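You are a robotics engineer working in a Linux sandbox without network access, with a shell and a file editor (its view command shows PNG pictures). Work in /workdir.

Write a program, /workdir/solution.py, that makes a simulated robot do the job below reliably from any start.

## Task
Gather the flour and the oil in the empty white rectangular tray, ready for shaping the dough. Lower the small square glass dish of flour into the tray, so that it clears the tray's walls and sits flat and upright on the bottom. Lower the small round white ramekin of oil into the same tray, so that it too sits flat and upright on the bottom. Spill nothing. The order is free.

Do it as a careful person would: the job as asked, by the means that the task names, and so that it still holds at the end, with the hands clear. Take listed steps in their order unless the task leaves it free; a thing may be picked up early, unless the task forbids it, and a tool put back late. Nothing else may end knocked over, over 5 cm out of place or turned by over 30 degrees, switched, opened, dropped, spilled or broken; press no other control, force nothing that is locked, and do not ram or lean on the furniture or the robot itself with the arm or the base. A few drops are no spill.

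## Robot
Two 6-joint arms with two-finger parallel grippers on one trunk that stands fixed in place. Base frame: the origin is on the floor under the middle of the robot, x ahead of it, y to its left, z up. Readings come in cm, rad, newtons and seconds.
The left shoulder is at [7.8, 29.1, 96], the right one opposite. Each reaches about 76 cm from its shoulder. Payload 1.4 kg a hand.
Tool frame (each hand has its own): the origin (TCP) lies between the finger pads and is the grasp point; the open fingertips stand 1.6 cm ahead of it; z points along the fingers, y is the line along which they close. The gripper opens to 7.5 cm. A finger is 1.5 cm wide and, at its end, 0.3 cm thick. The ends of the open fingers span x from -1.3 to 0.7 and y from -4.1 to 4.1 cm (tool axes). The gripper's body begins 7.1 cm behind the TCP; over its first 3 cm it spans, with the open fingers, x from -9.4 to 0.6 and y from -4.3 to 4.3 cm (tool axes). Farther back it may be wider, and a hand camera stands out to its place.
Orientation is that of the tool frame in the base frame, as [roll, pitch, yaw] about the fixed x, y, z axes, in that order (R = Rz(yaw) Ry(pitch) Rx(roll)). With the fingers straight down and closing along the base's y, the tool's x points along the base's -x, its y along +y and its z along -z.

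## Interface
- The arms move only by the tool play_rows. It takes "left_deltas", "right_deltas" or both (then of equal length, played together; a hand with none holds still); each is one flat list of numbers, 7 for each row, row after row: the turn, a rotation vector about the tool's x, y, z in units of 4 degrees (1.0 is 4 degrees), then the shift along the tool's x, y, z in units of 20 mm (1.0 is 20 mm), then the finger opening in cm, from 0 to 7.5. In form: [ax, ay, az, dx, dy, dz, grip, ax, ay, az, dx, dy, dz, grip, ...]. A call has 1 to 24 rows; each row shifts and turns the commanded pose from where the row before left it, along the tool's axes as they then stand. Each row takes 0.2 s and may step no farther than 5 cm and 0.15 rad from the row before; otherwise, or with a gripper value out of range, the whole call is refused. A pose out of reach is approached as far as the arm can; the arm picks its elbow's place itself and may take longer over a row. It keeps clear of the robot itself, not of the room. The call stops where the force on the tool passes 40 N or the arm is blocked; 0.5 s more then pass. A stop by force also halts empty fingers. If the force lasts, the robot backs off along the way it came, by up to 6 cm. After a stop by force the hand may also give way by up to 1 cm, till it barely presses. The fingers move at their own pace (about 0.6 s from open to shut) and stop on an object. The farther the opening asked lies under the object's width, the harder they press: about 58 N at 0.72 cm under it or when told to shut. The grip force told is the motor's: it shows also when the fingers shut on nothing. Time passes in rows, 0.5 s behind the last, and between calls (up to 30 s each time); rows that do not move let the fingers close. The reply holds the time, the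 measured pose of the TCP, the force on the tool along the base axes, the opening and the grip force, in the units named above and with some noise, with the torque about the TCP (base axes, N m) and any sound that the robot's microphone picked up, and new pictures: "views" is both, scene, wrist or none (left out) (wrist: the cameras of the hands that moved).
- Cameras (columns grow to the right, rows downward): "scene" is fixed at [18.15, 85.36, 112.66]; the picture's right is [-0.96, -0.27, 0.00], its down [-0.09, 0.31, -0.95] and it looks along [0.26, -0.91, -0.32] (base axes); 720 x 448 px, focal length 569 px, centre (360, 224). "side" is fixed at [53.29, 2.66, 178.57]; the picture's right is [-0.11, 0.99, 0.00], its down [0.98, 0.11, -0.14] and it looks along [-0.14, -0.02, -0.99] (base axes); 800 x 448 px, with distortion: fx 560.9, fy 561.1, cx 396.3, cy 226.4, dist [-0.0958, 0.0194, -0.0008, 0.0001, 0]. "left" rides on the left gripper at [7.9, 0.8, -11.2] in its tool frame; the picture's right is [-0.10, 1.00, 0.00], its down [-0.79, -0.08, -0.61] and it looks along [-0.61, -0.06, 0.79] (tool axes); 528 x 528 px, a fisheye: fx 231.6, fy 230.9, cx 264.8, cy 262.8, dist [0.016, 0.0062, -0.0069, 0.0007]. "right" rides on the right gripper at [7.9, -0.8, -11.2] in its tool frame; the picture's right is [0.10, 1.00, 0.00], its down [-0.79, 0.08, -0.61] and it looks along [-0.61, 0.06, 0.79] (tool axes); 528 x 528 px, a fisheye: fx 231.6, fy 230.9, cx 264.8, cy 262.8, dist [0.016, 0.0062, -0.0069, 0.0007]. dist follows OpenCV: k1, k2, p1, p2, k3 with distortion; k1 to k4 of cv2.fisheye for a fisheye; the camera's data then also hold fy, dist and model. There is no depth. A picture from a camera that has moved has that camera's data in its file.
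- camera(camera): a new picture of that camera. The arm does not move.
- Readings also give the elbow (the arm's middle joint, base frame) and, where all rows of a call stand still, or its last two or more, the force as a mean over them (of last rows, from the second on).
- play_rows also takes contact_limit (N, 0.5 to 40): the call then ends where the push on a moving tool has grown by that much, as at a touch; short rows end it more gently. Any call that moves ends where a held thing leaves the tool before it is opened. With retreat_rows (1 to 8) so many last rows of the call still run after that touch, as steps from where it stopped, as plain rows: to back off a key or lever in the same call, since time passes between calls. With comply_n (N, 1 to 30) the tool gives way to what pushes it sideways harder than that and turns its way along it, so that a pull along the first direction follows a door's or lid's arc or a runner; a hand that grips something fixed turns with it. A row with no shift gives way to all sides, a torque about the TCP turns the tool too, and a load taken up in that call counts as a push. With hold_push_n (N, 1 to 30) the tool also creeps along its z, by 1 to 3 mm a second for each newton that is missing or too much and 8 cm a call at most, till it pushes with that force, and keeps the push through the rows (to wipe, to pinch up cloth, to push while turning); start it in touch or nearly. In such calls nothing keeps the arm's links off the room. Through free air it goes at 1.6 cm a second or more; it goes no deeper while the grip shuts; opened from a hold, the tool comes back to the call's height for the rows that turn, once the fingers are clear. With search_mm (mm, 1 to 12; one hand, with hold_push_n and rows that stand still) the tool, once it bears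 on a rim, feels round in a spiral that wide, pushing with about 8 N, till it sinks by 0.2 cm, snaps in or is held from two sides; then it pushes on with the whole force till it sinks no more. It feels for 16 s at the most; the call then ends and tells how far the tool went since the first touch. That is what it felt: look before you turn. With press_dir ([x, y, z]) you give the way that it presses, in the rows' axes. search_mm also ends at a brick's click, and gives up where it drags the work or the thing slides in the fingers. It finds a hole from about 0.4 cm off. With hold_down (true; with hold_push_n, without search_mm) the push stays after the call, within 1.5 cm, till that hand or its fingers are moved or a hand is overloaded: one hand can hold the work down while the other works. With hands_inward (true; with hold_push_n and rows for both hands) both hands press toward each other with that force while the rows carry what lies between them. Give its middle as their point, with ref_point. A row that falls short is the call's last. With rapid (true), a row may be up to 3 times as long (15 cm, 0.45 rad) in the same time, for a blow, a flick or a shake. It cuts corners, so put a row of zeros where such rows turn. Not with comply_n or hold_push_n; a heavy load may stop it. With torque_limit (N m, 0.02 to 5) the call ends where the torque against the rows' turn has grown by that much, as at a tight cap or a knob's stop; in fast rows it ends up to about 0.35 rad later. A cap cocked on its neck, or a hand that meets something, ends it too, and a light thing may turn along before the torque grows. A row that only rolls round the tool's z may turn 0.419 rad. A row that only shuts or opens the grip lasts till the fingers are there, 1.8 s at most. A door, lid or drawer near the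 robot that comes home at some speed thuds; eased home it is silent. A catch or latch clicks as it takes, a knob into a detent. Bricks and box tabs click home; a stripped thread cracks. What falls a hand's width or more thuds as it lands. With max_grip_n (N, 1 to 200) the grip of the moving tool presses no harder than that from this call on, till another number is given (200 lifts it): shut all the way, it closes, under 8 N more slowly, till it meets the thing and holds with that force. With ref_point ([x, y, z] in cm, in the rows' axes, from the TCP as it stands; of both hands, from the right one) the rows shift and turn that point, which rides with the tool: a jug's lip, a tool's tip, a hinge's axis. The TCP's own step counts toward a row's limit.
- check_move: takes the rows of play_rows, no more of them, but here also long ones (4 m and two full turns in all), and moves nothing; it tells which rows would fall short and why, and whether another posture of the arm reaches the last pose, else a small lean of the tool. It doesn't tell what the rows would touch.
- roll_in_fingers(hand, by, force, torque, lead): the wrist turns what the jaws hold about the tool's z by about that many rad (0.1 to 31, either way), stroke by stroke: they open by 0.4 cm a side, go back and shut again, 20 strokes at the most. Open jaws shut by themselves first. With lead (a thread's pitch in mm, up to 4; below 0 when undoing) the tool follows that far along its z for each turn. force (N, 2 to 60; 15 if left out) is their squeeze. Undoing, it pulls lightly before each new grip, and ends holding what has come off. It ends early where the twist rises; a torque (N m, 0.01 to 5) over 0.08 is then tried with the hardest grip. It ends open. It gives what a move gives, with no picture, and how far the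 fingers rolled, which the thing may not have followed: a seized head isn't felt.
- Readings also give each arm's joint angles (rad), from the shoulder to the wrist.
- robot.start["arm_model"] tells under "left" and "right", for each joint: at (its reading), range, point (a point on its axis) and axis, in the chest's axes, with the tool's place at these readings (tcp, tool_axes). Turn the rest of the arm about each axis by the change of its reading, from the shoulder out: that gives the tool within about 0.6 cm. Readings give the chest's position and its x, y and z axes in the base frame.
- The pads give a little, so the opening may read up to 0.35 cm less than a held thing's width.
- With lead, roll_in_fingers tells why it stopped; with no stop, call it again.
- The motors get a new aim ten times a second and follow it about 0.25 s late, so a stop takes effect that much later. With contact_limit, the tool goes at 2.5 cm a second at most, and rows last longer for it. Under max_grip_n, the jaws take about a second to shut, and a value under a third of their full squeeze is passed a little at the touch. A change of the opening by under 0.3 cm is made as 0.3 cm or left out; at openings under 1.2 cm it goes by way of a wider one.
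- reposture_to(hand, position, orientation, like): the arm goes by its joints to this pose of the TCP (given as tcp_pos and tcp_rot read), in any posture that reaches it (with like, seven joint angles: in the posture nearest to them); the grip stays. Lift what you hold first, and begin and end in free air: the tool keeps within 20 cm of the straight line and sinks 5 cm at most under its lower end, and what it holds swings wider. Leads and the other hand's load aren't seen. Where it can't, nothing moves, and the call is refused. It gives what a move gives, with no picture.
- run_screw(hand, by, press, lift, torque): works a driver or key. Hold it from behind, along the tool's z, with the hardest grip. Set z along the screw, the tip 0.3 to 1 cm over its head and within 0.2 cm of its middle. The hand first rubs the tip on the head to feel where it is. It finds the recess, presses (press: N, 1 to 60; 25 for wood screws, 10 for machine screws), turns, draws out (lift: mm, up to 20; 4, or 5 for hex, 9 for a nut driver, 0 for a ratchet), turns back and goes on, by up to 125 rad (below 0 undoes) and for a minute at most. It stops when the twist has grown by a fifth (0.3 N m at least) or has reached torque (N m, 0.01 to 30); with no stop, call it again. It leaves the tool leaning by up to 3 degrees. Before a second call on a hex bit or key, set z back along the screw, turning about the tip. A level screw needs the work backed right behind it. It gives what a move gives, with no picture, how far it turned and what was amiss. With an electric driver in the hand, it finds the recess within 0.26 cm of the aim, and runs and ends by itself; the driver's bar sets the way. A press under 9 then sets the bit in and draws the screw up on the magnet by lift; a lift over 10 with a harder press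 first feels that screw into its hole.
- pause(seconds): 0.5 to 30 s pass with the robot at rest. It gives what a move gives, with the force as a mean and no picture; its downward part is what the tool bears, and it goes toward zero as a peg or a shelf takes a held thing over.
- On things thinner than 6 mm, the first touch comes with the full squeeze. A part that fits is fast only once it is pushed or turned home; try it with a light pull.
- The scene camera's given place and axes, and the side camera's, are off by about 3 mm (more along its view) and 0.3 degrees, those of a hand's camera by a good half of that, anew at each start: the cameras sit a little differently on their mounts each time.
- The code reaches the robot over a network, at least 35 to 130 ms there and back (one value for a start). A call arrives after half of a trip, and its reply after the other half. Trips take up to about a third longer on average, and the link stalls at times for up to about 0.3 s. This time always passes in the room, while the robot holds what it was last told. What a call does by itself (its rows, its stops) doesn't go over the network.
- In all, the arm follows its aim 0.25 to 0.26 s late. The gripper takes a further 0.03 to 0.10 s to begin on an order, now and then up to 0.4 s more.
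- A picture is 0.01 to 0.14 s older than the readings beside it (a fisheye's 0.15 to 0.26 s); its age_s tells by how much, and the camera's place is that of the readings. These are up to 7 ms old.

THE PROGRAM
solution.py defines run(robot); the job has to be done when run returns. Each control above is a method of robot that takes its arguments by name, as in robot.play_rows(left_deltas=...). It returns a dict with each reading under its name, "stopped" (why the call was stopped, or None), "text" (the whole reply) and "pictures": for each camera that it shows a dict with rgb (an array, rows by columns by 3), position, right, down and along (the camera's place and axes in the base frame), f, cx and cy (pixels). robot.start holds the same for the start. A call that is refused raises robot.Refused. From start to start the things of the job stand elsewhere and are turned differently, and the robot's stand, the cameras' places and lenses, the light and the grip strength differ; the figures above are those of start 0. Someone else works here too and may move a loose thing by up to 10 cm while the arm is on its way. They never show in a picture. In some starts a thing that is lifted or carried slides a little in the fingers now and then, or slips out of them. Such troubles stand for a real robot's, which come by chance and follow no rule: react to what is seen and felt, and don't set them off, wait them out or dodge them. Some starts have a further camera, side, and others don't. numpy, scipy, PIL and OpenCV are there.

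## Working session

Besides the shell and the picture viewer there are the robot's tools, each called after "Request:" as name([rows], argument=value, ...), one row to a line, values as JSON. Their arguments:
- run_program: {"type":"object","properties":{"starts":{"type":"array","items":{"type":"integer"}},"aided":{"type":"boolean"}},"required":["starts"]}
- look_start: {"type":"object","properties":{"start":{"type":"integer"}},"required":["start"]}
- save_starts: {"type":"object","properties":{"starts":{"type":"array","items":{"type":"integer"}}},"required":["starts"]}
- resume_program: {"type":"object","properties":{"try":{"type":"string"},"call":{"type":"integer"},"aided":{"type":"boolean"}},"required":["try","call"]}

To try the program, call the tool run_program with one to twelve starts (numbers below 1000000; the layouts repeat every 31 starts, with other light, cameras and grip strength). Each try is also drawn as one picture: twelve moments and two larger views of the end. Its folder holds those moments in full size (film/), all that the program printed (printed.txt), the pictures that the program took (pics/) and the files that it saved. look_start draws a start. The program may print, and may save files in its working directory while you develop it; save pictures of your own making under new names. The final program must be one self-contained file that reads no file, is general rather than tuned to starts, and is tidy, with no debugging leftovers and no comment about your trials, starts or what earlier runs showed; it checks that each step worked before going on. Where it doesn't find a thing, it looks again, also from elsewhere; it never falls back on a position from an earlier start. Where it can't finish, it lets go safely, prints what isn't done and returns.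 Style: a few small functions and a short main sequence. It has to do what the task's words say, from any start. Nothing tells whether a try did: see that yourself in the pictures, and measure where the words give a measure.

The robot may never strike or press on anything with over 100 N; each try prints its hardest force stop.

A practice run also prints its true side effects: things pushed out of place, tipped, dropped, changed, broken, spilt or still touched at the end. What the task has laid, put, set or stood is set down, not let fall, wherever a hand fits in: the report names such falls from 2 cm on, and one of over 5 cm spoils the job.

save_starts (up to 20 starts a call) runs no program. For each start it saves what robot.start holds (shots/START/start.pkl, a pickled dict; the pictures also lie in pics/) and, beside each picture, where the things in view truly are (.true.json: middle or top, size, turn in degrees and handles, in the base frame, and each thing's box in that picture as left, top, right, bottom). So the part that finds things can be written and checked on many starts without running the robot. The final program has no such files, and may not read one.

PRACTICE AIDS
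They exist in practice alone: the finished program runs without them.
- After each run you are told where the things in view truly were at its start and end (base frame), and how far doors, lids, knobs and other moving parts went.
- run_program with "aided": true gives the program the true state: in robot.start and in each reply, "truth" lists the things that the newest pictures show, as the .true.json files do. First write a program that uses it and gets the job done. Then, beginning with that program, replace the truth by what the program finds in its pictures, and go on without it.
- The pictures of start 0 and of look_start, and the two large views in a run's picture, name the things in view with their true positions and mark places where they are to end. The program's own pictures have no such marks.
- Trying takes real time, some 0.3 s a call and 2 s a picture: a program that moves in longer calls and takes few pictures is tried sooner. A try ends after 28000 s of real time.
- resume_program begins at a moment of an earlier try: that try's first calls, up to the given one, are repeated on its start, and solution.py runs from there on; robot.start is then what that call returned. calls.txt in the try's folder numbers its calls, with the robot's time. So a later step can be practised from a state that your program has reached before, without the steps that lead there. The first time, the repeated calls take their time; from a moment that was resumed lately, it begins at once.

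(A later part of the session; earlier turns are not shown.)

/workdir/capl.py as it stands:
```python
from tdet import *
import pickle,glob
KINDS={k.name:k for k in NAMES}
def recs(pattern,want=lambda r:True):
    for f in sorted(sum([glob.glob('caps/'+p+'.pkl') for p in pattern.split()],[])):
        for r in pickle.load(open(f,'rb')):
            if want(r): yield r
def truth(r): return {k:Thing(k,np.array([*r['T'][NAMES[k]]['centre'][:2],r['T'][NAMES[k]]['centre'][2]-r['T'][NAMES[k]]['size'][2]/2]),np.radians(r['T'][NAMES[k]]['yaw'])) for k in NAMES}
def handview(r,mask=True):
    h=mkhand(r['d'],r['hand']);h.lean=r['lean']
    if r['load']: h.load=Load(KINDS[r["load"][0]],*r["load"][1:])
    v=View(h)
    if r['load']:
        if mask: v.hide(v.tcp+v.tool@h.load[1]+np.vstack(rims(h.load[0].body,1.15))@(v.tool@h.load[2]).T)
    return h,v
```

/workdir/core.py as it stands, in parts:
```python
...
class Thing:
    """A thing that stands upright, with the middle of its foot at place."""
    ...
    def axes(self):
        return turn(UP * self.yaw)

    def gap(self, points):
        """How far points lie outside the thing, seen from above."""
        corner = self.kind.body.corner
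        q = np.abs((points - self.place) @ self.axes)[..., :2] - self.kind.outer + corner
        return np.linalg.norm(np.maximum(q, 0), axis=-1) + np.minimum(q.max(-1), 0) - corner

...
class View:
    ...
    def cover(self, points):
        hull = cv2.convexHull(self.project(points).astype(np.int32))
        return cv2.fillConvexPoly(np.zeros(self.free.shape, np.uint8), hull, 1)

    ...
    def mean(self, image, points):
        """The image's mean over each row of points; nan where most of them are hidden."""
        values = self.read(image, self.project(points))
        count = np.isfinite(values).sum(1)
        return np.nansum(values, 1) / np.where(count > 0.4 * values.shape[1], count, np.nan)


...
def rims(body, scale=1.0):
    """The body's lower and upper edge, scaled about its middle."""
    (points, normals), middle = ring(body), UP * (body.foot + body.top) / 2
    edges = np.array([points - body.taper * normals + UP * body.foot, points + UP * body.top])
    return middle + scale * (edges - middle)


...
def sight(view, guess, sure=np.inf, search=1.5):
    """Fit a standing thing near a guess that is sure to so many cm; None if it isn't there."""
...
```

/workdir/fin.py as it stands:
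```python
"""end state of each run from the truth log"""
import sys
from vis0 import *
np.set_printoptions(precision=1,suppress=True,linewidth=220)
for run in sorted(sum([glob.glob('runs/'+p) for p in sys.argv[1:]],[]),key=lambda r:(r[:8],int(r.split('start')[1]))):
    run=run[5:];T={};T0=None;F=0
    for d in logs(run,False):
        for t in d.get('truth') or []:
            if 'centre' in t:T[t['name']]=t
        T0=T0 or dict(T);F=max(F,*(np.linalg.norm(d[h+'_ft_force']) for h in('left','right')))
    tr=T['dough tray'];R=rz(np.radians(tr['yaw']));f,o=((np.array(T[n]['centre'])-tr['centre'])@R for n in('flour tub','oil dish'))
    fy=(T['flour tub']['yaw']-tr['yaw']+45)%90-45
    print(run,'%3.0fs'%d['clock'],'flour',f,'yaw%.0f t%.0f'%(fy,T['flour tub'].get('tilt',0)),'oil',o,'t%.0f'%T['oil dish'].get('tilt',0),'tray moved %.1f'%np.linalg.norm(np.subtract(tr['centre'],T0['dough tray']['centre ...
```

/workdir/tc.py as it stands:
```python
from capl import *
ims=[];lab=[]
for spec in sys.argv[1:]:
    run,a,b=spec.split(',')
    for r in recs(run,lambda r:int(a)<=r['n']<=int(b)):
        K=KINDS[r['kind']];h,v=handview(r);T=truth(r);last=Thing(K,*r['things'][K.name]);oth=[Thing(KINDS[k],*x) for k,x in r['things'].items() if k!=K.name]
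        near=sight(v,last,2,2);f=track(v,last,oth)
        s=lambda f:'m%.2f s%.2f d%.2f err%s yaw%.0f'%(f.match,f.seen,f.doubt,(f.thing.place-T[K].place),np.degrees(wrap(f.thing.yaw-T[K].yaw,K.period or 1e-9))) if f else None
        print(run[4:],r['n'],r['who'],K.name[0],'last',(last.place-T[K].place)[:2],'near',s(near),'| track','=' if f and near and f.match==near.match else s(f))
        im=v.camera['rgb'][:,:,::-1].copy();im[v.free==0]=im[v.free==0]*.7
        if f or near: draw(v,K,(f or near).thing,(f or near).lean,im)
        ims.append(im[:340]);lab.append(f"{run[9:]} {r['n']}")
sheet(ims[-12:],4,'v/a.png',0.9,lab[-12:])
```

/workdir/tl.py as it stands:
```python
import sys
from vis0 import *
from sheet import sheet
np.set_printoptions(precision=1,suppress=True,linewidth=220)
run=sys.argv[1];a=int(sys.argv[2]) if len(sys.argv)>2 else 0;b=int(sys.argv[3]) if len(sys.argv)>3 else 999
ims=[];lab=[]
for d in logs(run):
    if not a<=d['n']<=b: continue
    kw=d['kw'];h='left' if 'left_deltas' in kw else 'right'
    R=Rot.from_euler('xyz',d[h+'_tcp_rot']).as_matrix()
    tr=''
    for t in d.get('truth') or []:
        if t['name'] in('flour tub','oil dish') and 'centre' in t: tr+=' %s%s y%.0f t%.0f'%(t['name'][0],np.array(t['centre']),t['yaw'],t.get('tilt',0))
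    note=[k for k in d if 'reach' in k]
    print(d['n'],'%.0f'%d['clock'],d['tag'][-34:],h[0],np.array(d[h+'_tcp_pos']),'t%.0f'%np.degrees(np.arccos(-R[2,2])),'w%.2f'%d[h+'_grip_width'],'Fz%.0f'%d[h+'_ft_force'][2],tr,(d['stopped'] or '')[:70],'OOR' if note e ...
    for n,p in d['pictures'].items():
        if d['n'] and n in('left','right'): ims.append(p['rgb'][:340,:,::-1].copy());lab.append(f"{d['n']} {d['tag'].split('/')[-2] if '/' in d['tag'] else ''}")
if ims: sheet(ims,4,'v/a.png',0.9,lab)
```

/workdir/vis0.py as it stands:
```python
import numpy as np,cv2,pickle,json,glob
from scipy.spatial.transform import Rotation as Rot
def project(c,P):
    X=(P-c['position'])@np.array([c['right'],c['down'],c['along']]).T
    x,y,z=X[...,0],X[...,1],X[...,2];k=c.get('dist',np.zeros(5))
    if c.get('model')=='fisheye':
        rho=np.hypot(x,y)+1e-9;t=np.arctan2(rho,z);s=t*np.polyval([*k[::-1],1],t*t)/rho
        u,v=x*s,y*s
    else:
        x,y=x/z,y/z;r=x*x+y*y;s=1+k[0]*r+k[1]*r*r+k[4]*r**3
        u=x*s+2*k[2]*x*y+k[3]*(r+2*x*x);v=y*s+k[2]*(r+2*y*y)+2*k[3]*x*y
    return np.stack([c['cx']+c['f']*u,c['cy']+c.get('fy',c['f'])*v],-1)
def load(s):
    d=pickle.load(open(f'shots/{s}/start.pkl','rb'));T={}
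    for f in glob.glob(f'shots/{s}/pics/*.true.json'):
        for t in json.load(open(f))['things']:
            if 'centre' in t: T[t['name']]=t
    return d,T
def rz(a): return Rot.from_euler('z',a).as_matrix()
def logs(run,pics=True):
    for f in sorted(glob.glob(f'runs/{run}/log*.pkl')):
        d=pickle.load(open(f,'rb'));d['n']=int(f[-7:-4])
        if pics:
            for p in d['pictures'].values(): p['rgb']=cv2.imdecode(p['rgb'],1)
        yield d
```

Request:
run_program(starts=[27,28,29,30,0,31,32,33,34,35], aided=true)

```text
start 27: the program ran to its end; ended at 182 s after 109 calls; force stops 0; side effects: none; picture: runs/013_start27/film.png
truly, at the start (base frame, cm): flour tub middle [51.6, 4.4, 78.6], turned -172.0 degrees; dough tray top [37.1, 15.9, 76.4], turned -45.0 degrees; oil dish middle [59.2, -12.4, 78.3], turned -82.0 degrees; dough tray middle [37.1, 15.9, 78.5], turned -45.0 degrees; mozzarella piece middle [58.4, 23.9, 79.4], turned -35.0 degrees; mozzarella piece middle [60.3, 22.3, 79.5], turned -42.0 degrees; mozzarella piece middle [57.5, 27.2, 79.0], turned -55.0 degrees; mozzarella piece middle [59.8, 25.5, 79.1], turned -47.0 degrees; mozzarella piece middle [60.6, 23.8, 77.8], turned -43.0 degrees; mozzarella piece middle [59.9, 26.7, 77.8], turned -59.0 degrees; mozzarella piece middle [62.5, 25.3, 80.1], turned -11.0 degrees; mozzarella piece middle [62.4, 22.1, 78.4], turned -53.0 degrees; mozzarella piece middle [64.0, 22.8, 80.5], turned -44.0 degrees; square bowl middle [61.5, 28.3, 80.4], turned -45.0 degrees; mozzarella crumb middle [57.5, 32.9, 77.3], turned -30.0 degrees; mozzarella crumb middle [59.4, 29.3, 76.9], turned -43.0 degrees
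truly, at the end (base frame, cm): flour tub middle [32.8, 11.7, 79.0], turned -135.0 degrees; dough tray top [37.1, 15.9, 76.4], turned -45.0 degrees; oil dish middle [42.0, 20.4, 78.7], turned -55.0 degrees; flowered plate middle [47.3, 42.7, 76.9], turned -45.0 degrees; wooden spoon middle [21.2, 63.6, 76.8], turned -49.0 degrees; bottle cap middle [61.0, 56.8, 106.1], turned 59.0 degrees; pastry brush middle [13.4, 60.1, 76.6], turned -40.0 degrees; pepper mill middle [37.5, 71.4, 85.0], turned -45.0 degrees; flour spoon middle [25.8, 69.6, 76.9], turned -42.0 degrees; olive oil bottle middle [61.0, 56.8, 91.3], turned 59.0 degrees; dough tray middle [37.1, 15.9, 78.5], turned -45.0 degrees; basil sprig middle [57.0, 39.6, 78.6], turned -52.0 degrees; mozzarella crumb middle [57.5, 32.9, 77.3], turned -30.0 degrees; cheese crumb middle [56.9, 52.8, 76.2], turned -45.0 degrees; mozzarella piece middle [57.5, 27.2, 79.0], turned -55.0 degrees; salt shaker middle [33.9, 77.8, 80.4], turned -45.0 degrees
Setback: the right hand can't reach that far with its grip.

start 28: the program ran to its end; ended at 141 s after 79 calls; force stops 0; side effects: none; picture: runs/013_start28/film.png
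truly, at the start (base frame, cm): flour tub middle [54.4, -7.1, 78.6], turned -122.0 degrees; dough tray top [34.4, 14.2, 76.4], turned -63.0 degrees; oil dish middle [63.8, -23.2, 78.3], turned 133.0 degrees; dough tray middle [34.4, 14.2, 78.5], turned -63.0 degrees; mozzarella piece middle [65.5, 16.8, 79.4], turned -35.0 degrees; flowered plate middle [54.4, 35.6, 76.9], turned -45.0 degrees; mozzarella piece middle [64.6, 20.1, 79.0], turned -55.0 degrees; mozzarella piece middle [67.4, 15.2, 79.5], turned -42.0 degrees; mozzarella piece middle [66.8, 18.5, 79.1], turned -47.0 degrees; mozzarella piece middle [67.0, 19.6, 77.8], turned -59.0 degrees; square bowl middle [68.5, 21.2, 80.4], turned -45.0 degrees; mozzarella piece middle [69.6, 18.2, 80.1], turned -11.0 degrees; mozzarella piece middle [69.4, 15.0, 78.4], turned -53.0 degrees; mozzarella piece middle [71.1, 15.7, 80.5], turned -44.0 degrees; mozzarella piece middle [70.3, 20.9, 77.4], turned -45.0 degrees
truly, at the end (base frame, cm): flour tub middle [29.1, 11.7, 79.0], turned -63.0 degrees; dough tray top [34.4, 14.2, 76.4], turned -63.0 degrees; oil dish middle [39.7, 17.1, 78.7], turned -179.0 degrees; pastry brush middle [20.5, 53.0, 76.6], turned -40.0 degrees; wooden spoon middle [28.3, 56.6, 76.8], turned -49.0 degrees; pepper mill middle [44.5, 64.3, 85.0], turned -45.0 degrees; flour spoon middle [32.9, 62.6, 76.9], turned -42.0 degrees; salt shaker middle [41.0, 70.7, 80.4], turned -45.0 degrees; flowered plate middle [54.4, 35.6, 76.9], turned -45.0 degrees; bottle cap middle [68.1, 49.7, 106.1], turned 59.0 degrees; dough tray middle [34.4, 14.2, 78.5], turned -63.0 degrees; olive oil bottle middle [68.1, 49.7, 91.3], turned 59.0 degrees

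start 29: the program ran to its end; ended at 181 s after 103 calls; force stops 0; side effects: none; picture: runs/013_start29/film.png
truly, at the start (base frame, cm): flour tub middle [49.4, -6.4, 78.6], turned -143.0 degrees; dough tray top [33.4, 15.1, 76.4], turned 46.0 degrees; oil dish middle [67.3, -10.5, 78.3], turned -28.0 degrees; dough tray middle [33.4, 15.1, 78.5], turned 46.0 degrees; mozzarella piece middle [62.0, 20.3, 79.4], turned -35.0 degrees; mozzarella piece middle [61.1, 23.7, 79.0], turned -55.0 degrees; flowered plate middle [50.8, 39.2, 76.9], turned -45.0 degrees; mozzarella piece middle [63.8, 18.8, 79.5], turned -42.0 degrees; mozzarella piece middle [63.3, 22.0, 79.1], turned -47.0 degrees; mozzarella crumb middle [61.0, 29.4, 77.3], turned -30.0 degrees; mozzarella piece middle [64.2, 20.3, 77.8], turned -43.0 degrees; mozzarella piece middle [63.5, 23.2, 77.8], turned -59.0 degrees; mozzarella piece middle [66.0, 21.8, 80.1], turned -11.0 degrees; square bowl middle [65.0, 24.8, 80.4], turned -45.0 degrees; mozzarella crumb middle [62.9, 25.8, 76.9], turned -43.0 degrees; mozzarella piece middle [67.5, 19.3, 80.5], turned -44.0 degrees
truly, at the end (base frame, cm): flour tub middle [37.3, 11.1, 79.0], turned -134.0 degrees; dough tray top [33.4, 15.1, 76.4], turned 46.0 degrees; oil dish middle [28.6, 21.1, 78.7], turned -1.0 degrees; wooden spoon middle [24.7, 60.1, 76.8], turned -49.0 degrees; pastry brush middle [16.9, 56.6, 76.6], turned -40.0 degrees; pepper mill middle [41.0, 67.9, 85.0], turned -45.0 degrees; flour spoon middle [29.3, 66.1, 76.9], turned -42.0 degrees; flowered plate middle [50.8, 39.2, 76.9], turned -45.0 degrees; bottle cap middle [64.6, 53.3, 106.1], turned 59.0 degrees; dough tray middle [33.4, 15.1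, 78.5], turned 46.0 degrees; salt shaker middle [37.4, 74.3, 80.4], turned -45.0 degrees; olive oil bottle middle [64.6, 53.3, 91.3], turned 59.0 degrees; basil sprig middle [60.5, 36.1, 78.6], turned -52.0 degrees
Setback: the ramekin has slid in the fingers.

start 30: the program ran to its end; ended at 150 s after 84 calls; force stops 0; side effects: none; picture: runs/013_start30/film.png
truly, at the start (base frame, cm): flour tub middle [60.7, -2.1, 78.6], turned 175.0 degrees; dough tray top [27.0, 23.2, 76.4], turned -171.0 degrees; oil dish middle [66.8, -18.9, 78.3], turned 176.0 degrees; dough tray middle [27.0, 23.2, 78.5], turned -171.0 degrees; mozzarella piece middle [58.4, 23.9, 79.4], turned -35.0 degrees; mozzarella piece middle [60.3, 22.3, 79.5], turned -42.0 degrees; mozzarella piece middle [57.5, 27.2, 79.0], turned -55.0 degrees; mozzarella piece middle [59.8, 25.5, 79.1], turned -47.0 degrees; mozzarella piece middle [60.6, 23.8, 77.8], turned -43.0 degrees; mozzarella piece middle [62.5, 25.3, 80.1], turned -11.0 degrees; mozzarella piece middle [59.9, 26.7, 77.8], turned -59.0 degrees; mozzarella piece middle [62.4, 22.1, 78.4], turned -53.0 degrees; mozzarella piece middle [64.0, 22.8, 80.5], turned -44.0 degrees; square bowl middle [61.5, 28.3, 80.4], turned -45.0 degrees; mozzarella crumb middle [59.4, 29.3, 76.9], turned -43.0 degrees; mozzarella piece middle [63.0, 25.8, 78.6], turned -39.0 degrees
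truly, at the end (base frame, cm): flour tub middle [28.0, 17.4, 79.0], turned -170.0 degrees; dough tray top [27.0, 23.2, 76.4], turned -171.0 degrees; oil dish middle [26.1, 29.7, 78.7], turned -144.0 degrees; flowered plate middle [47.3, 42.7, 76.9], turned -45.0 degrees; dough tray middle [27.0, 23.2, 78.5], turned -171.0 degrees; bottle cap middle [61.0, 56.8, 106.1], turned 59.0 degrees; wooden spoon middle [21.2, 63.6, 76.8], turned -49.0 degrees; pastry brush middle [13.4, 60.1, 76.6], turned -40.0 degrees; pepper mill middle [37.5, 71.4, 85.0], turned -45.0 degrees; flour spoon middle [25.8, 69.6, 76.9], turned -42.0 degrees; olive oil bottle middle [61.0, 56.8, 91.3], turned 59.0 degrees; basil sprig middle [57.0, 39.6, 78.6], turned -52.0 degrees; mozzarella piece middle [57.5, 27.2, 79.0], turned -55.0 degrees; mozzarella piece middle [58.4, 23.9, 79.4], turned -35.0 degrees; mozzarella crumb middle [59.4, 29.3, 76.9], turned -43.0 degrees; square bowl middle [61.5, 28.3, 80.4], turned -45.0 degrees

start 0: the program ran to its end; ended at 176 s after 99 calls; force stops 0; side effects: none; picture: runs/013_start0/film.png
truly, at the start (base frame, cm): flour tub middle [47.2, 6.8, 78.6], turned -31.0 degrees; dough tray top [49.1, 27.7, 76.4], turned 101.0 degrees; oil dish middle [58.7, -22.1, 78.3], turned 6.0 degrees; dough tray middle [49.1, 27.7, 78.5], turned 101.0 degrees
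truly, at the end (base frame, cm): flour tub middle [54.8, 28.4, 79.0], turned 11.0 degrees; dough tray top [49.1, 27.7, 76.4], turned 101.0 degrees; oil dish middle [42.3, 25.9, 78.7], turned 45.0 degrees; dough tray middle [49.1, 27.7, 78.5], turned 101.0 degrees; pizza pan middle [54.0, -58.0, 76.9], turned -90.0 degrees
truly, parts that move: oven power switch turns from 0 (shut) to 90 (open) degrees: 0 at the start, 0 to 0 on the way, 0 at the end; oven door turns from 0 (shut) to 88 (open) degrees: 0 at the start, 0 to 0 on the way, 0 at the end

start 31: the program ran to its end; ended at 218 s after 131 calls; force stops 0; side effects: none; picture: runs/013_start31/film.png
truly, at the start (base frame, cm): flour tub middle [47.2, 6.8, 78.6], turned -31.0 degrees; dough tray top [49.1, 27.7, 76.4], turned 101.0 degrees; oil dish middle [58.7, -22.1, 78.3], turned 6.0 degrees; dough tray middle [49.1, 27.7, 78.5], turned 101.0 degrees
truly, at the end (base frame, cm): flour tub middle [54.8, 28.9, 79.0], turned 11.0 degrees; dough tray top [49.1, 27.7, 76.4], turned 101.0 degrees; oil dish middle [42.6, 26.1, 78.7], turned 43.0 degrees; dough tray middle [49.1, 27.7, 78.5], turned 101.0 degrees; pizza pan middle [54.0, -58.0, 76.9], turned -90.0 degrees
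truly, parts that move: oven power switch turns from 0 (shut) to 90 (open) degrees: 0 at the start, 0 to 0 on the way, 0 at the end; oven door turns from 0 (shut) to 88 (open) degrees: 0 at the start, 0 to 0 on the way, 0 at the end
Setback: the tray is no longer in sight.

start 32: the program ran to its end; ended at 242 s after 138 calls; force stops 0; side effects: none; picture: runs/013_start32/film.png
truly, at the start (base frame, cm): flour tub middle [52.3, -14.4, 78.6], turned -47.0 degrees; dough tray top [36.9, 9.9, 76.4], turned 130.0 degrees; oil dish middle [71.8, -21.6, 78.3], turned -18.0 degrees; dough tray middle [36.9, 9.9, 78.5], turned 130.0 degrees; mozzarella piece middle [62.0, 20.3, 79.4], turned -35.0 degrees; mozzarella piece middle [63.8, 18.7, 79.5], turned -42.0 degrees; mozzarella piece middle [61.1, 23.7, 79.0], turned -55.0 degrees; mozzarella piece middle [63.3, 22.0, 79.1], turned -47.0 degrees; mozzarella piece middle [63.5, 23.2, 77.8], turned -59.0 degrees; mozzarella piece middle [66.0, 21.8, 80.1], turned -11.0 degrees; mozzarella piece middle [65.9, 18.5, 78.4], turned -53.0 degrees; mozzarella piece middle [67.5, 19.2, 80.5], turned -44.0 degrees; square bowl middle [65.0, 24.7, 80.4], turned -45.0 degrees; flowered plate middle [50.8, 39.2, 76.9], turned -45.0 degrees; mozzarella piece middle [69.7, 20.5, 79.8], turned -46.0 degrees; mozzarella piece middle [69.4, 22.4, 78.0], turned -42.0 degrees
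truly, at the end (base frame, cm): flour tub middle [41.1, 13.5, 79.0], turned -51.0 degrees; dough tray top [36.9, 9.9, 76.4], turned 130.0 degrees; oil dish middle [31.9, 5.7, 78.7], turned 6.0 degrees; wooden spoon middle [24.7, 60.1, 76.8], turned -49.0 degrees; pastry brush middle [17.0, 56.6, 76.6], turned -40.0 degrees; pepper mill middle [41.0, 67.9, 85.0], turned -45.0 degrees; flour spoon middle [29.3, 66.1, 76.9], turned -42.0 degrees; flowered plate middle [50.8, 39.2, 76.9], turned -45.0 degrees; bottle cap middle [64.6, 53.2, 106.1], turned 59.0 degrees; salt shaker middle [37.5, 74.2, 80.4], turned -45.0 degrees; olive oil bottle middle [64.6, 53.2, 91.3], turned 59.0 degrees; basil sprig middle [60.5, 36.0, 78.6], turned -52.0 degrees
Setback: the flour dish has slid in the fingers.

start 33: the program ran to its end; ended at 236 s after 136 calls; force stops 0; side effects: none; picture: runs/013_start33/film.png
truly, at the start (base frame, cm): flour tub middle [49.3, -3.2, 78.6], turned 178.0 degrees; dough tray top [33.9, 13.0, 76.4], turned 129.0 degrees; oil dish middle [73.3, -6.0, 78.3], turned 35.0 degrees; dough tray middle [33.9, 13.0, 78.5], turned 129.0 degrees; mozzarella piece middle [62.0, 20.3, 79.4], turned -35.0 degrees; mozzarella piece middle [61.1, 23.7, 79.0], turned -55.0 degrees; mozzarella piece middle [63.8, 18.8, 79.5], turned -42.0 degrees
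truly, at the end (base frame, cm): flour tub middle [29.2, 9.7, 79.0], turned -141.0 degrees; dough tray top [33.9, 13.0, 76.4], turned 129.0 degrees; oil dish middle [38.5, 16.9, 78.7], turned 47.0 degrees; wooden spoon middle [24.7, 60.1, 76.8], turned -49.0 degrees; pastry brush middle [16.9, 56.6, 76.6], turned -40.0 degrees; pepper mill middle [41.0, 67.9, 85.0], turned -45.0 degrees; flour spoon middle [29.3, 66.1, 76.9], turned -42.0 degrees; flowered plate middle [50.8, 39.2, 76.9], turned -45.0 degrees; bottle cap middle [64.6, 53.3, 106.1], turned 59.0 degrees; salt shaker middle [37.4, 74.3, 80.4], turned -45.0 degrees; olive oil bottle middle [64.6, 53.3, 91.3], turned 59.0 degrees; dough tray middle [33.9, 13.0, 78.5], turned 129.0 degrees; basil sprig middle [60.5, 36.1, 78.6], turned -52.0 degrees
Setback: the ramekin is not where it was.
Setback: the ramekin has slid in the fingers.

start 34: the program ran to its end; ended at 138 s after 77 calls; force stops 0; side effects: none; picture: runs/013_start34/film.png
truly, at the start (base frame, cm): flour tub middle [48.5, 3.3, 78.6], turned -28.0 degrees; dough tray top [33.4, 21.8, 76.4], turned 37.0 degrees; oil dish middle [63.8, -17.7, 78.3], turned 56.0 degrees; dough tray middle [33.4, 21.8, 78.5], turned 37.0 degrees; mozzarella piece middle [58.4, 23.9, 79.4], turned -35.0 degrees; mozzarella piece middle [60.3, 22.3, 79.5], turned -42.0 degrees; mozzarella piece middle [57.5, 27.2, 79.0], turned -55.0 degrees; mozzarella piece middle [59.8, 25.5, 79.1], turned -47.0 degrees; mozzarella piece middle [62.5, 25.3, 80.1], turned -11.0 degrees; mozzarella piece middle [59.9, 26.7, 77.8], turned -59.0 degrees; mozzarella piece middle [62.4, 22.1, 78.4], turned -53.0 degrees; square bowl middle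 [61.5, 28.3, 80.4], turned -45.0 degrees; mozzarella piece middle [64.0, 22.8, 80.5], turned -44.0 degrees; flowered plate middle [47.3, 42.7, 76.9], turned -45.0 degrees; mozzarella piece middle [63.0, 25.8, 78.6], turned -39.0 degrees; mozzarella piece middle [64.6, 23.8, 78.5], turned -50.0 degrees
truly, at the end (base frame, cm): flour tub middle [37.6, 17.5, 79.0], turned -53.0 degrees; dough tray top [33.5, 21.9, 76.4], turned 37.0 degrees; oil dish middle [29.7, 28.1, 78.7], turned 102.0 degrees; wooden spoon middle [21.2, 63.6, 76.8], turned -49.0 degrees; flowered plate middle [47.3, 42.7, 76.9], turned -45.0 degrees; bottle cap middle [61.0, 56.8, 106.1], turned 59.0 degrees; pastry brush middle [13.4, 60.1, 76.6], turned -40.0 degrees; pepper mill middle [37.5, 71.4, 85.0], turned -45.0 degrees; dough tray middle [33.5, 21.9, 78.5], turned 37.0 degrees; flour spoon middle [25.8, 69.6, 76.9], turned -42.0 degrees; olive oil bottle middle [61.0, 56.8, 91.3], turned 59.0 degrees; basil sprig middle [57.0, 39.6, 78.6], turned -52.0 degrees; mozzarella piece middle [57.5, 27.2, 79.0], turned -55.0 degrees

start 35: the program ran to its end; ended at 192 s after 112 calls; force stops 0; side effects: none; picture: runs/013_start35/film.png
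truly, at the start (base frame, cm): flour tub middle [69.4, -7.4, 78.6], turned 18.0 degrees; dough tray top [40.1, 16.2, 76.4], turned -123.0 degrees; oil dish middle [64.6, -24.3, 78.3], turned 118.0 degrees; dough tray middle [40.1, 16.2, 78.5], turned -123.0 degrees; mozzarella piece middle [65.5, 16.8, 79.4], turned -35.0 degrees
truly, at the end (base frame, cm): flour tub middle [35.6, 20.0, 79.0], turned 56.0 degrees; dough tray top [40.1, 16.2, 76.4], turned -123.0 degrees; oil dish middle [45.7, 12.7, 78.7], turned 164.0 degrees; pastry brush middle [20.5, 53.0, 76.6], turned -40.0 degrees; wooden spoon middle [28.3, 56.6, 76.8], turned -49.0 degrees; pepper mill middle [44.5, 64.3, 85.0], turned -45.0 degrees; flour spoon middle [32.9, 62.6, 76.9], turned -42.0 degrees; salt shaker middle [41.0, 70.7, 80.4], turned -45.0 degrees; bottle cap middle [68.1, 49.7, 106.1], turned 59.0 degrees; flowered plate middle [54.4, 35.6, 76.9], turned -45.0 degrees; dough tray middle [40.1, 16.2, 78.5], turned -123.0 degrees; olive oil bottle middle [68.1, 49.7, 91.3], turned 59.0 degrees
```

```bash
cd /workdir && export OMP_NUM_THREADS=1 OPENBLAS_NUM_THREADS=1; python fin.py '013*'; python grips.py '013*'
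```

```text
013_start0 176s flour [-0.4 -5.7  0.5] yaw0 t0 oil [-0.5  7.   0.2] t0 tray moved 0.0 F13 | 
013_start27 182s flour [-0.1 -6.   0.5] yaw0 t0 oil [0.3 6.6 0.2] t0 tray moved 0.0 F11 | the right hand can't reach that far with its grip. 
013_start28 141s flour [-0.2 -5.9  0.5] yaw0 t0 oil [-0.2  6.   0.2] t0 tray moved 0.0 F18 | 
013_start29 181s flour [-0.2 -5.6  0.5] yaw0 t0 oil [1.  7.6 0.2] t0 tray moved 0.0 F17 | the ramekin has slid in the fingers. 
013_start30 150s flour [-0.1  5.9  0.5] yaw1 t0 oil [-0.1 -6.6  0.2] t0 tray moved 0.0 F16 | 
013_start31 218s flour [ 0.1 -5.8  0.5] yaw0 t0 oil [-0.3  6.7  0.2] t0 tray moved 0.0 F13 | the tray is no longer in sight. 
013_start32 242s flour [ 0.1 -5.5  0.5] yaw-1 t0 oil [-0.   6.5  0.2] t0 tray moved 0.0 F15 | the flour dish has slid in the fingers. 
013_start33 236s flour [0.4 5.7 0.5] yaw0 t0 oil [ 0.1 -6.   0.2] t0 tray moved 0.0 F15 | the ramekin is not where it was. the ramekin has slid in the fingers. 
013_start34 138s flour [ 0.6 -6.   0.5] yaw0 t0 oil [0.7 7.2 0.2] t0 tray moved 0.1 F14 | 
013_start35 192s flour [-0.7 -5.8  0.5] yaw-1 t0 oil [-0.1  6.6  0.2] t0 tray moved 0.0 F18 | 
start0 fl c16 w0.57>0.57 F58 z80.0 t24 push0.3 | down c31 +24s h0.5>0.9 maxtilt3 jump0.2 end[54.8 28.5 79. ] t0
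start0 or c47 w0.50>0.50 F58 z80.4 t23 push0.5 | down c59 +20s h0.0>0.2 maxtilt3 jump0.2 end[50.2 -1.9 78.3] t0
start0 ol c73 w0.50>0.50 F58 z80.9 t28 push0.6 | down c93 +32s h0.6>0.3 maxtilt7 jump0.5 end[42.3 25.9 78.7] t0
start27 fr c15 w0.61>0.61 F54 z79.6 t23 push0.2 | down c34 +27s h0.4>0.9 maxtilt5 jump0.4 end[32.8 11.7 79. ] t0
start27 or c53 w0.67>0.67 F54 z79.1 t31 push0.6 | down c73 +31s h0.1>0.1 maxtilt6 jump4.3 end[51.4  0.5 78.3] t0
start27 ol c87 w0.58>0.58 F54 z80.8 t25 push0.1 | down c103 +24s h0.4>-0.2 maxtilt3 jump0.3 end[42.  20.4 78.7] t0
start28 fr c15 w0.65>0.65 F55 z80.2 t22 push0.1 | down c33 +29s h0.7>1.4 maxtilt5 jump0.2 end[29.1 11.7 79. ] t0
start28 or c50 w0.65>0.65 F55 z79.8 t31 push0.4 | down c72 +36s h0.5>1.2 maxtilt4 jump0.3 end[39.7 17.1 78.7] t0
start29 fr c14 w0.63>0.63 F55 z80.6 t30 push0.0 | down c31 +25s h0.5>1.2 maxtilt3 jump0.3 end[37.3 11.1 79. ] t0
start29 or c48 w0.59>0.34 F55 z80.8 t45 push0.4 | down c55 +10s h0.0>2.1 maxtilt2 jump2.0 end[ 67.6 -10.4  78.3] t0
start29 or c75 w0.72>0.67 F55 z80.6 t45 push0.5 | down c96 +34s h0.7>1.3 maxtilt4 jump0.3 end[28.7 21.1 78.7] t0
start30 fr c16 w0.61>0.61 F53 z80.4 t36 push0.0 | down c37 +32s h0.6>1.9 maxtilt6 jump0.3 end[27.8 17.4 79. ] t0
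start30 or c54 w0.64>0.64 F53 z81.1 t43 push0.1 | down c77 +38s h0.5>1.5 maxtilt4 jump0.4 end[26.1 29.7 78.7] t0
start31 fl c16 w0.55>0.55 F58 z79.8 t24 push0.1 | down c32 +24s h0.5>0.8 maxtilt4 jump0.4 end[54.8 28.9 79. ] t0
start31 or c48 w0.58>0.58 F58 z80.1 t22 push0.5 | down c60 +20s h0.0>0.1 maxtilt3 jump0.2 end[50.5 -1.6 78.3] t0
start31 ol c75 w0.55>0.55 F57 z80.4 t27 push0.3 | down c94 +31s h0.3>-0.3 maxtilt5 jump0.7 end[49.   5.9 78.3] t0
start31 ol c107 w0.61>0.61 F58 z80.4 t25 push0.2 | down c125 +26s h0.5>-0.2 maxtilt6 jump0.4 end[42.6 26.1 78.7] t0
start32 fr c17 w0.60>0.68 F55 z80.3 t38 push0.0 | down c34 +25s h0.0>0.3 maxtilt17 jump3.1 end[50.8 -6.6 78.6] t0
start32 fr c51 w0.62>0.62 F55 z80.4 t29 push0.1 | down c68 +26s h0.6>1.6 maxtilt6 jump0.4 end[41.1 13.5 79. ] t0
start32 or c85 w0.68>0.68 F55 z81.3 t50 push0.2 | down c96 +18s h0.0>0.1 maxtilt5 jump0.3 end[ 58.2 -15.7  78.3] t0
start32 or c111 w0.52>0.49 F55 z80.6 t26 push0.3 | down c131 +30s h0.5>0.7 maxtilt4 jump0.5 end[31.9  5.7 78.7] t0
start33 fr c15 w0.57>0.57 F55 z80.0 t21 push0.3 | down c33 +27s h0.9>1.4 maxtilt8 jump0.2 end[29.2  9.7 79. ] t0
start33 or c63 w0.66>0.66 F55 z81.4 t61 push0.7 | down c77 +21s h0.2>0.3 maxtilt3 jump0.2 end[54.9  2.5 78.3] t0
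start33 ol c91 w0.55>0.36 F55 z80.4 t29 push0.3 | down c99 +11s h0.3>1.8 maxtilt3 jump0.2 end[55.1  2.4 78.3] t0
start33 ol c114 w0.53>0.52 F55 z80.3 t28 push0.5 | down c130 +24s h0.4>0.2 maxtilt4 jump0.2 end[38.5 16.9 78.7] t0
start34 fl c16 w0.64>0.64 F50 z79.6 t23 push0.1 | down c30 +22s h0.4>0.2 maxtilt4 jump0.3 end[37.6 17.5 79. ] t0
start34 or c46 w0.64>0.52 F51 z80.4 t44 push0.6 | down c70 +38s h1.0>1.6 maxtilt9 jump0.3 end[29.7 28.1 78.7] t0
start35 fr c19 w0.63>0.59 F54 z81.0 t52 push0.4 | down c31 +18s h0.4>1.1 maxtilt6 jump0.4 end[61.3 -5.5 78.6] t0
start35 fr c49 w0.61>0.61 F54 z80.9 t38 push0.4 | down c67 +29s h0.6>1.7 maxtilt4 jump0.4 end[35.6 20.  79. ] t0
start35 or c84 w0.56>0.56 F54 z80.9 t36 push0.5 | down c105 +32s h0.6>0.1 maxtilt4 jump0.4 end[45.7 12.7 78.7] t0
```

```bash
cd /workdir && export OMP_NUM_THREADS=1 OPENBLAS_NUM_THREADS=1; python cap.py '013*' >/dev/null; python tl.py 013_start27 53 74 | cut -c1-150; python tc.py 013_start27,56,70 013_start31,78,90 013_start33,38,48
```

```text
53 90 attempt/shift/take/grip r [ 60.1 -16.9  79.1] t31 w0.67 Fz1  f[32.8 11.7 79. ] y-135 t0 o[ 58.6 -12.6  78.3] y-72 t1   
54 92 attempt/shift/carry_low/bring/move r [ 59.  -17.1  79.5] t28 w0.67 Fz-6  f[32.8 11.7 79. ] y-135 t0 o[ 57.4 -12.9  78.5] y-72 t3   
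55 93 attempt/shift/carry_low/bring/move r [ 59.7 -17.1  81.5] t29 w0.67 Fz-4  f[32.8 11.7 79. ] y-135 t0 o[ 58.1 -12.8  80.6] y-72 t1   
56 94 pt/shift/carry_low/check_load/look r [ 59.7 -17.1  81.6] t29 w0.67 Fz-3  f[32.8 11.7 79. ] y-135 t0 o[ 58.1 -12.8  80.7] y-72 t1   
57 97 t/shift/carry_low/glide/bring/move r [ 57.1 -10.7  82.4] t31 w0.67 Fz-4  f[32.8 11.7 79. ] y-135 t0 o[55.3 -6.5 81.5] y-67 t1   
58 97 pt/shift/carry_low/check_load/look r [ 57.1 -10.7  82.4] t31 w0.67 Fz-4  f[32.8 11.7 79. ] y-135 t0 o[55.3 -6.5 81.5] y-67 t1   
59 100 t/shift/carry_low/glide/bring/move r [53.3 -4.2 82.7] t31 w0.67 Fz-5  f[32.8 11.7 79. ] y-135 t0 o[51.3  0.1 81.8] y-64 t1   
60 101 pt/shift/carry_low/check_load/look r [53.3 -4.2 82.7] t31 w0.67 Fz-4  f[32.8 11.7 79. ] y-135 t0 o[51.3  0.1 81.9] y-64 t1   
61 103 ttempt/shift/carry_over/bring/move r [53.2 -4.3 87.3] t31 w0.67 Fz-4  f[32.8 11.7 79. ] y-135 t0 o[51.1  0.  86.4] y-64 t0   
62 104 t/shift/carry_over/check_load/look r [53.2 -4.3 87.3] t31 w0.67 Fz-4  f[32.8 11.7 79. ] y-135 t0 o[51.1  0.  86.4] y-64 t0   
63 106 /shift/carry_over/glide/bring/move r [52.5  4.1 89.2] t31 w0.67 Fz-3  f[32.8 11.7 79. ] y-135 t0 o[50.   8.4 88.3] y-59 t1   
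64 108 /shift/carry_over/glide/bring/move r [51.4  7.9 87.5] t29 w0.67 Fz-4  f[32.8 11.7 79. ] y-135 t0 o[50.  13.2 89.7] y-57 t4  OOR 
65 109 attempt/put_back r [51.8  8.1 88.8] t31 w0.67 Fz-2  f[32.8 11.7 79. ] y-135 t0 o[49.4 12.7 89. ] y-57 t3   
66 112 attempt/put_back/bring/move r [52.  -4.4 86.6] t28 w0.67 Fz-5  f[32.8 11.7 79. ] y-135 t0 o[48.  -1.  83.5] y-64 t6   
67 113 tempt/put_back/set_down/bring/move r [53.8 -3.9 87.6] t32 w0.67 Fz-0  f[32.8 11.7 79. ] y-135 t0 o[51.5  0.6 86.8] y-63 t2   
68 114 tempt/put_back/set_down/bring/move r [53.6 -4.  86. ] t31 w0.67 Fz-0  f[32.8 11.7 79. ] y-135 t0 o[51.4  0.5 85.2] y-63 t1   
69 116 tempt/put_back/set_down/bring/move r [53.3 -4.1 82.8] t30 w0.67 Fz0  f[32.8 11.7 79. ] y-135 t0 o[51.1  0.3 81.9] y-63 t0   
70 117 tempt/put_back/set_down/bring/move r [53.2 -4.2 80.6] t30 w0.67 Fz-0  f[32.8 11.7 79. ] y-135 t0 o[51.   0.3 79.8] y-63 t0   
71 118 tempt/put_back/set_down/bring/move r [53.3 -4.2 79.3] t30 w0.67 Fz-1  f[32.8 11.7 79. ] y-135 t0 o[51.1  0.3 78.5] y-63 t0   
72 119 tempt/put_back/set_down/bring/move r [53.6 -4.  79.2] t31 w0.67 Fz2  f[32.8 11.7 79. ] y-135 t0 o[51.4  0.5 78.4] y-63 t1   
73 121 attempt/let_go/grip r [53.8 -3.9 79.2] t32 w2.37 Fz1  f[32.8 11.7 79. ] y-135 t0 o[51.4  0.5 78.3] y-63 t0   
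74 123 attempt/let_go/move r [53.6 -4.  81.3] t31 w2.37 Fz-2  f[32.8 11.7 79. ] y-135 t0 o[51.4  0.5 78.3] y-63 t0   
start27 56 carry_low t last [-0.4 -1.7] near m0.63 s0.20 d1.43 err[ 1.4 -2.1  0.8] yaw-2 | track None
start27 58 carry_low t last [-0.4 -1.7] near m0.75 s0.34 d1.10 err[ 1.1 -1.3  0.9] yaw-1 | track None
start27 60 carry_low t last [-0.4 -1.7] near m0.69 s0.38 d1.06 err[ 0.7 -0.7  0.9] yaw-3 | track None
start27 62 carry_over t last [-0.4 -1.7] near m0.69 s0.40 d1.07 err[2.7 0.4 1. ] yaw-4 | track m0.81 s0.42 d0.81 err[6.1 4.3 0.8] yaw-1
start31 78 carry_low t last [ 1.4 -0.6] near m0.75 s0.21 d1.42 err[ 2.1 -0.2  1. ] yaw-2 | track m0.78 s0.21 d1.42 err[ 2.1 -0.2  1. ] yaw-2
start31 80 carry_low t last [ 2.1 -0.2] near m0.79 s0.44 d1.57 err[ 2.9 -0.1  1.2] yaw-2 | track m0.82 s0.44 d1.57 err[ 2.9 -0.1  1.2] yaw-2
start31 82 carry_over t last [ 2.9 -0.1] near m0.67 s0.51 d0.67 err[ 4.9 -0.5  1.2] yaw-2 | track m0.70 s0.51 d0.67 err[ 4.9 -0.5  1.2] yaw-2
start31 86 carry_over t last [ 4.9 -0.5] near m0.42 s0.70 d0.46 err[ 2.1 -0.3  1.2] yaw-3 | track None
start33 44 approach t last [-0.4 -0.7] near None | track None
start33 44 approach r last [ 1.  -0.2] near None | track None
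```

View /workdir/v/a.png

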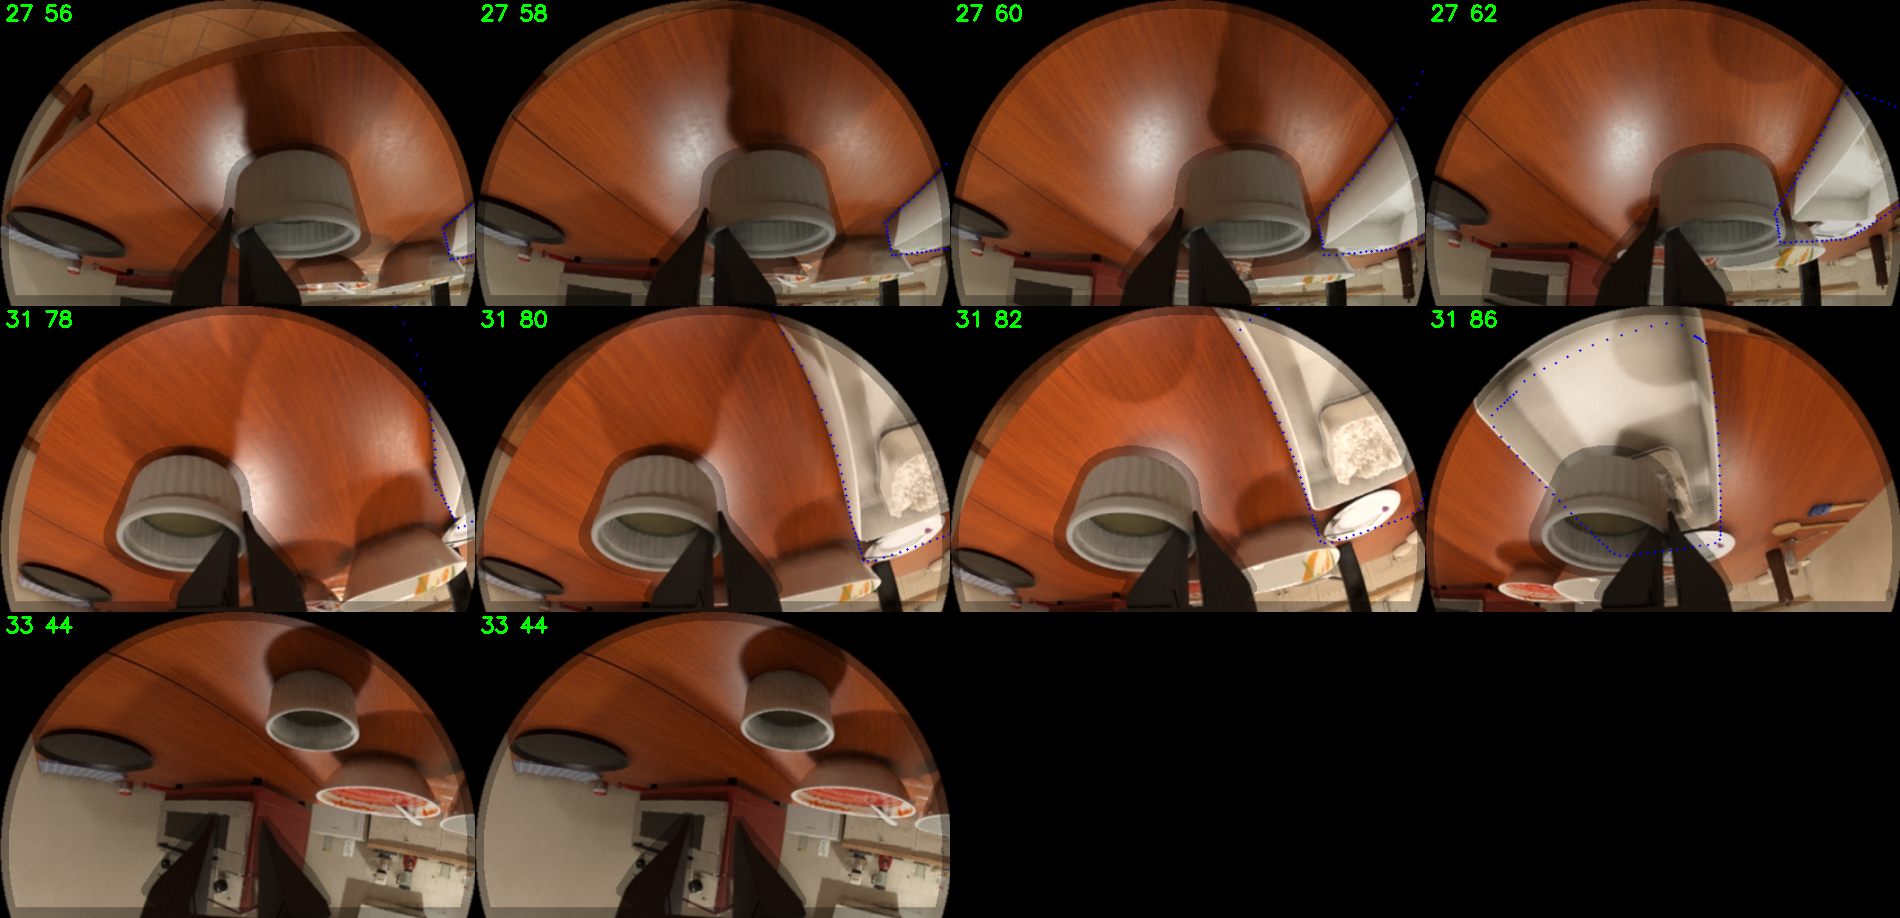

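```bash
cd /workdir && export OMP_NUM_THREADS=1 OPENBLAS_NUM_THREADS=1; cat > t16.py <<'E'
from capl import *
import core
log=[]
def isw(view,kind,place,axes):
    inside = view.cover(place + np.vstack(rims(kind.body, 0.85)) @ axes.T) * view.free > 0
    log.append(((view.pale[inside] > 0.6).mean(),view.white[inside].mean(),(view.pale[inside] > 0.4).mean()));return True
core.is_white=isw
out={}
for r in recs('010* 011* 012* 013*',lambda r:r['kind']!='tray'):
    h,v=handview(r);T=truth(r);K=KINDS[r['kind']];log.clear()
    f=sight(v,Thing(K,*r['things'][K.name]),2,2)
    if f: out.setdefault((K.name,r['who']),[]).append([*log[-1],f.match,f.doubt,T[K].gap(v.tcp)])
    if f and (log[-1][0]<.9 or log[-1][1]<.45): print(r['run'],r['n'],K.name,r['who'],np.round(log[-1],2).tolist(),round(f.match,2))
for k,a in out.items():
    a=np.array(a);print(k,len(a),*['%s %s'%(n,np.percentile(a[:,i],[0,5,50,100]).round(2).tolist()) for i,n in enumerate(['pale','white','pale.4','m','doubt','gap'])])
E
python t16.py &
cat > mv.py <<'E'
import sys
from vis0 import *
for run in sorted(sum([glob.glob('runs/'+p) for p in sys.argv[1:]],[])):
    run=run[5:];T={}
    for d in logs(run,False):
        for t in d.get('truth') or []:
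            if 'centre' in t and t['name'] not in('flour tub','oil dish'):
                c=np.array(t['centre']);L=T.setdefault(t['name'],[])
                if L and min(np.linalg.norm(c-x) for x in L)>1.5 and not any(w in t['name'] for w in('piece','crumb','leaf','slice','sprig','pepperoni')): print(run,d['n'],t['name'],L[0],c)
                if not L or min(np.linalg.norm(c-x) for x in L)>1.5: L.append(c)
E
python mv.py '00[5-9]*' '01*' | head -20; wait
```

```text
008_start2 101 dough tray [33.9 13.  78.5] [35.2 14.2 78.5]
010_start10 48 ramekin take [0.94, 0.31, 1.0] 0.75
010_start12 15 flour dish take [0.87, 0.87, 0.99] 0.76
010_start16 15 flour dish take [0.89, 0.88, 0.99] 0.63
010_start9 51 ramekin take [0.89, 0.88, 0.98] 0.87
011_start12 15 flour dish take [0.89, 0.89, 1.0] 0.75
011_start13 76 ramekin take [0.83, 0.83, 1.0] 0.97
013_start33 44 ramekin approach [0.85, 0.74, 1.0] 0.91
013_start33 59 ramekin take [0.9, 0.9, 0.99] 0.96
013_start33 62 ramekin take [0.74, 0.7, 0.98] 0.84
('flour dish', 'approach') 43 pale [0.93, 0.99, 1.0, 1.0] white [0.93, 0.97, 1.0, 1.0] pale.4 [1.0, 1.0, 1.0, 1.0] m [0.57, 0.59, 0.76, 0.87] doubt [0.25, 0.27, 0.33, 0.42] gap [-2.62, -1.47, 0.36, 3.19]
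('flour dish', 'take') 85 pale [0.87, 0.94, 1.0, 1.0] white [0.87, 0.94, 1.0, 1.0] pale.4 [0.99, 1.0, 1.0, 1.0] m [0.43, 0.58, 0.7, 0.82] doubt [0.28, 0.29, 0.33, 0.53] gap [-1.62, -1.51, -0.67, 1.13]
('ramekin', 'approach') 67 pale [0.85, 0.99, 1.0, 1.0] white [0.66, 0.72, 0.94, 1.0] pale.4 [1.0, 1.0, 1.0, 1.0] m [0.88, 0.89, 0.94, 0.98] doubt [0.11, 0.12, 0.14, 0.17] gap [-1.9, -0.02, 1.56, 4.01]
('ramekin', 'take') 132 pale [0.74, 0.93, 1.0, 1.0] white [0.31, 0.76, 0.97, 1.0] pale.4 [0.98, 1.0, 1.0, 1.0] m [0.65, 0.83, 0.95, 0.98] doubt [0.11, 0.11, 0.14, 0.23] gap [-1.7, -1.37, -0.07, 0.91]
```

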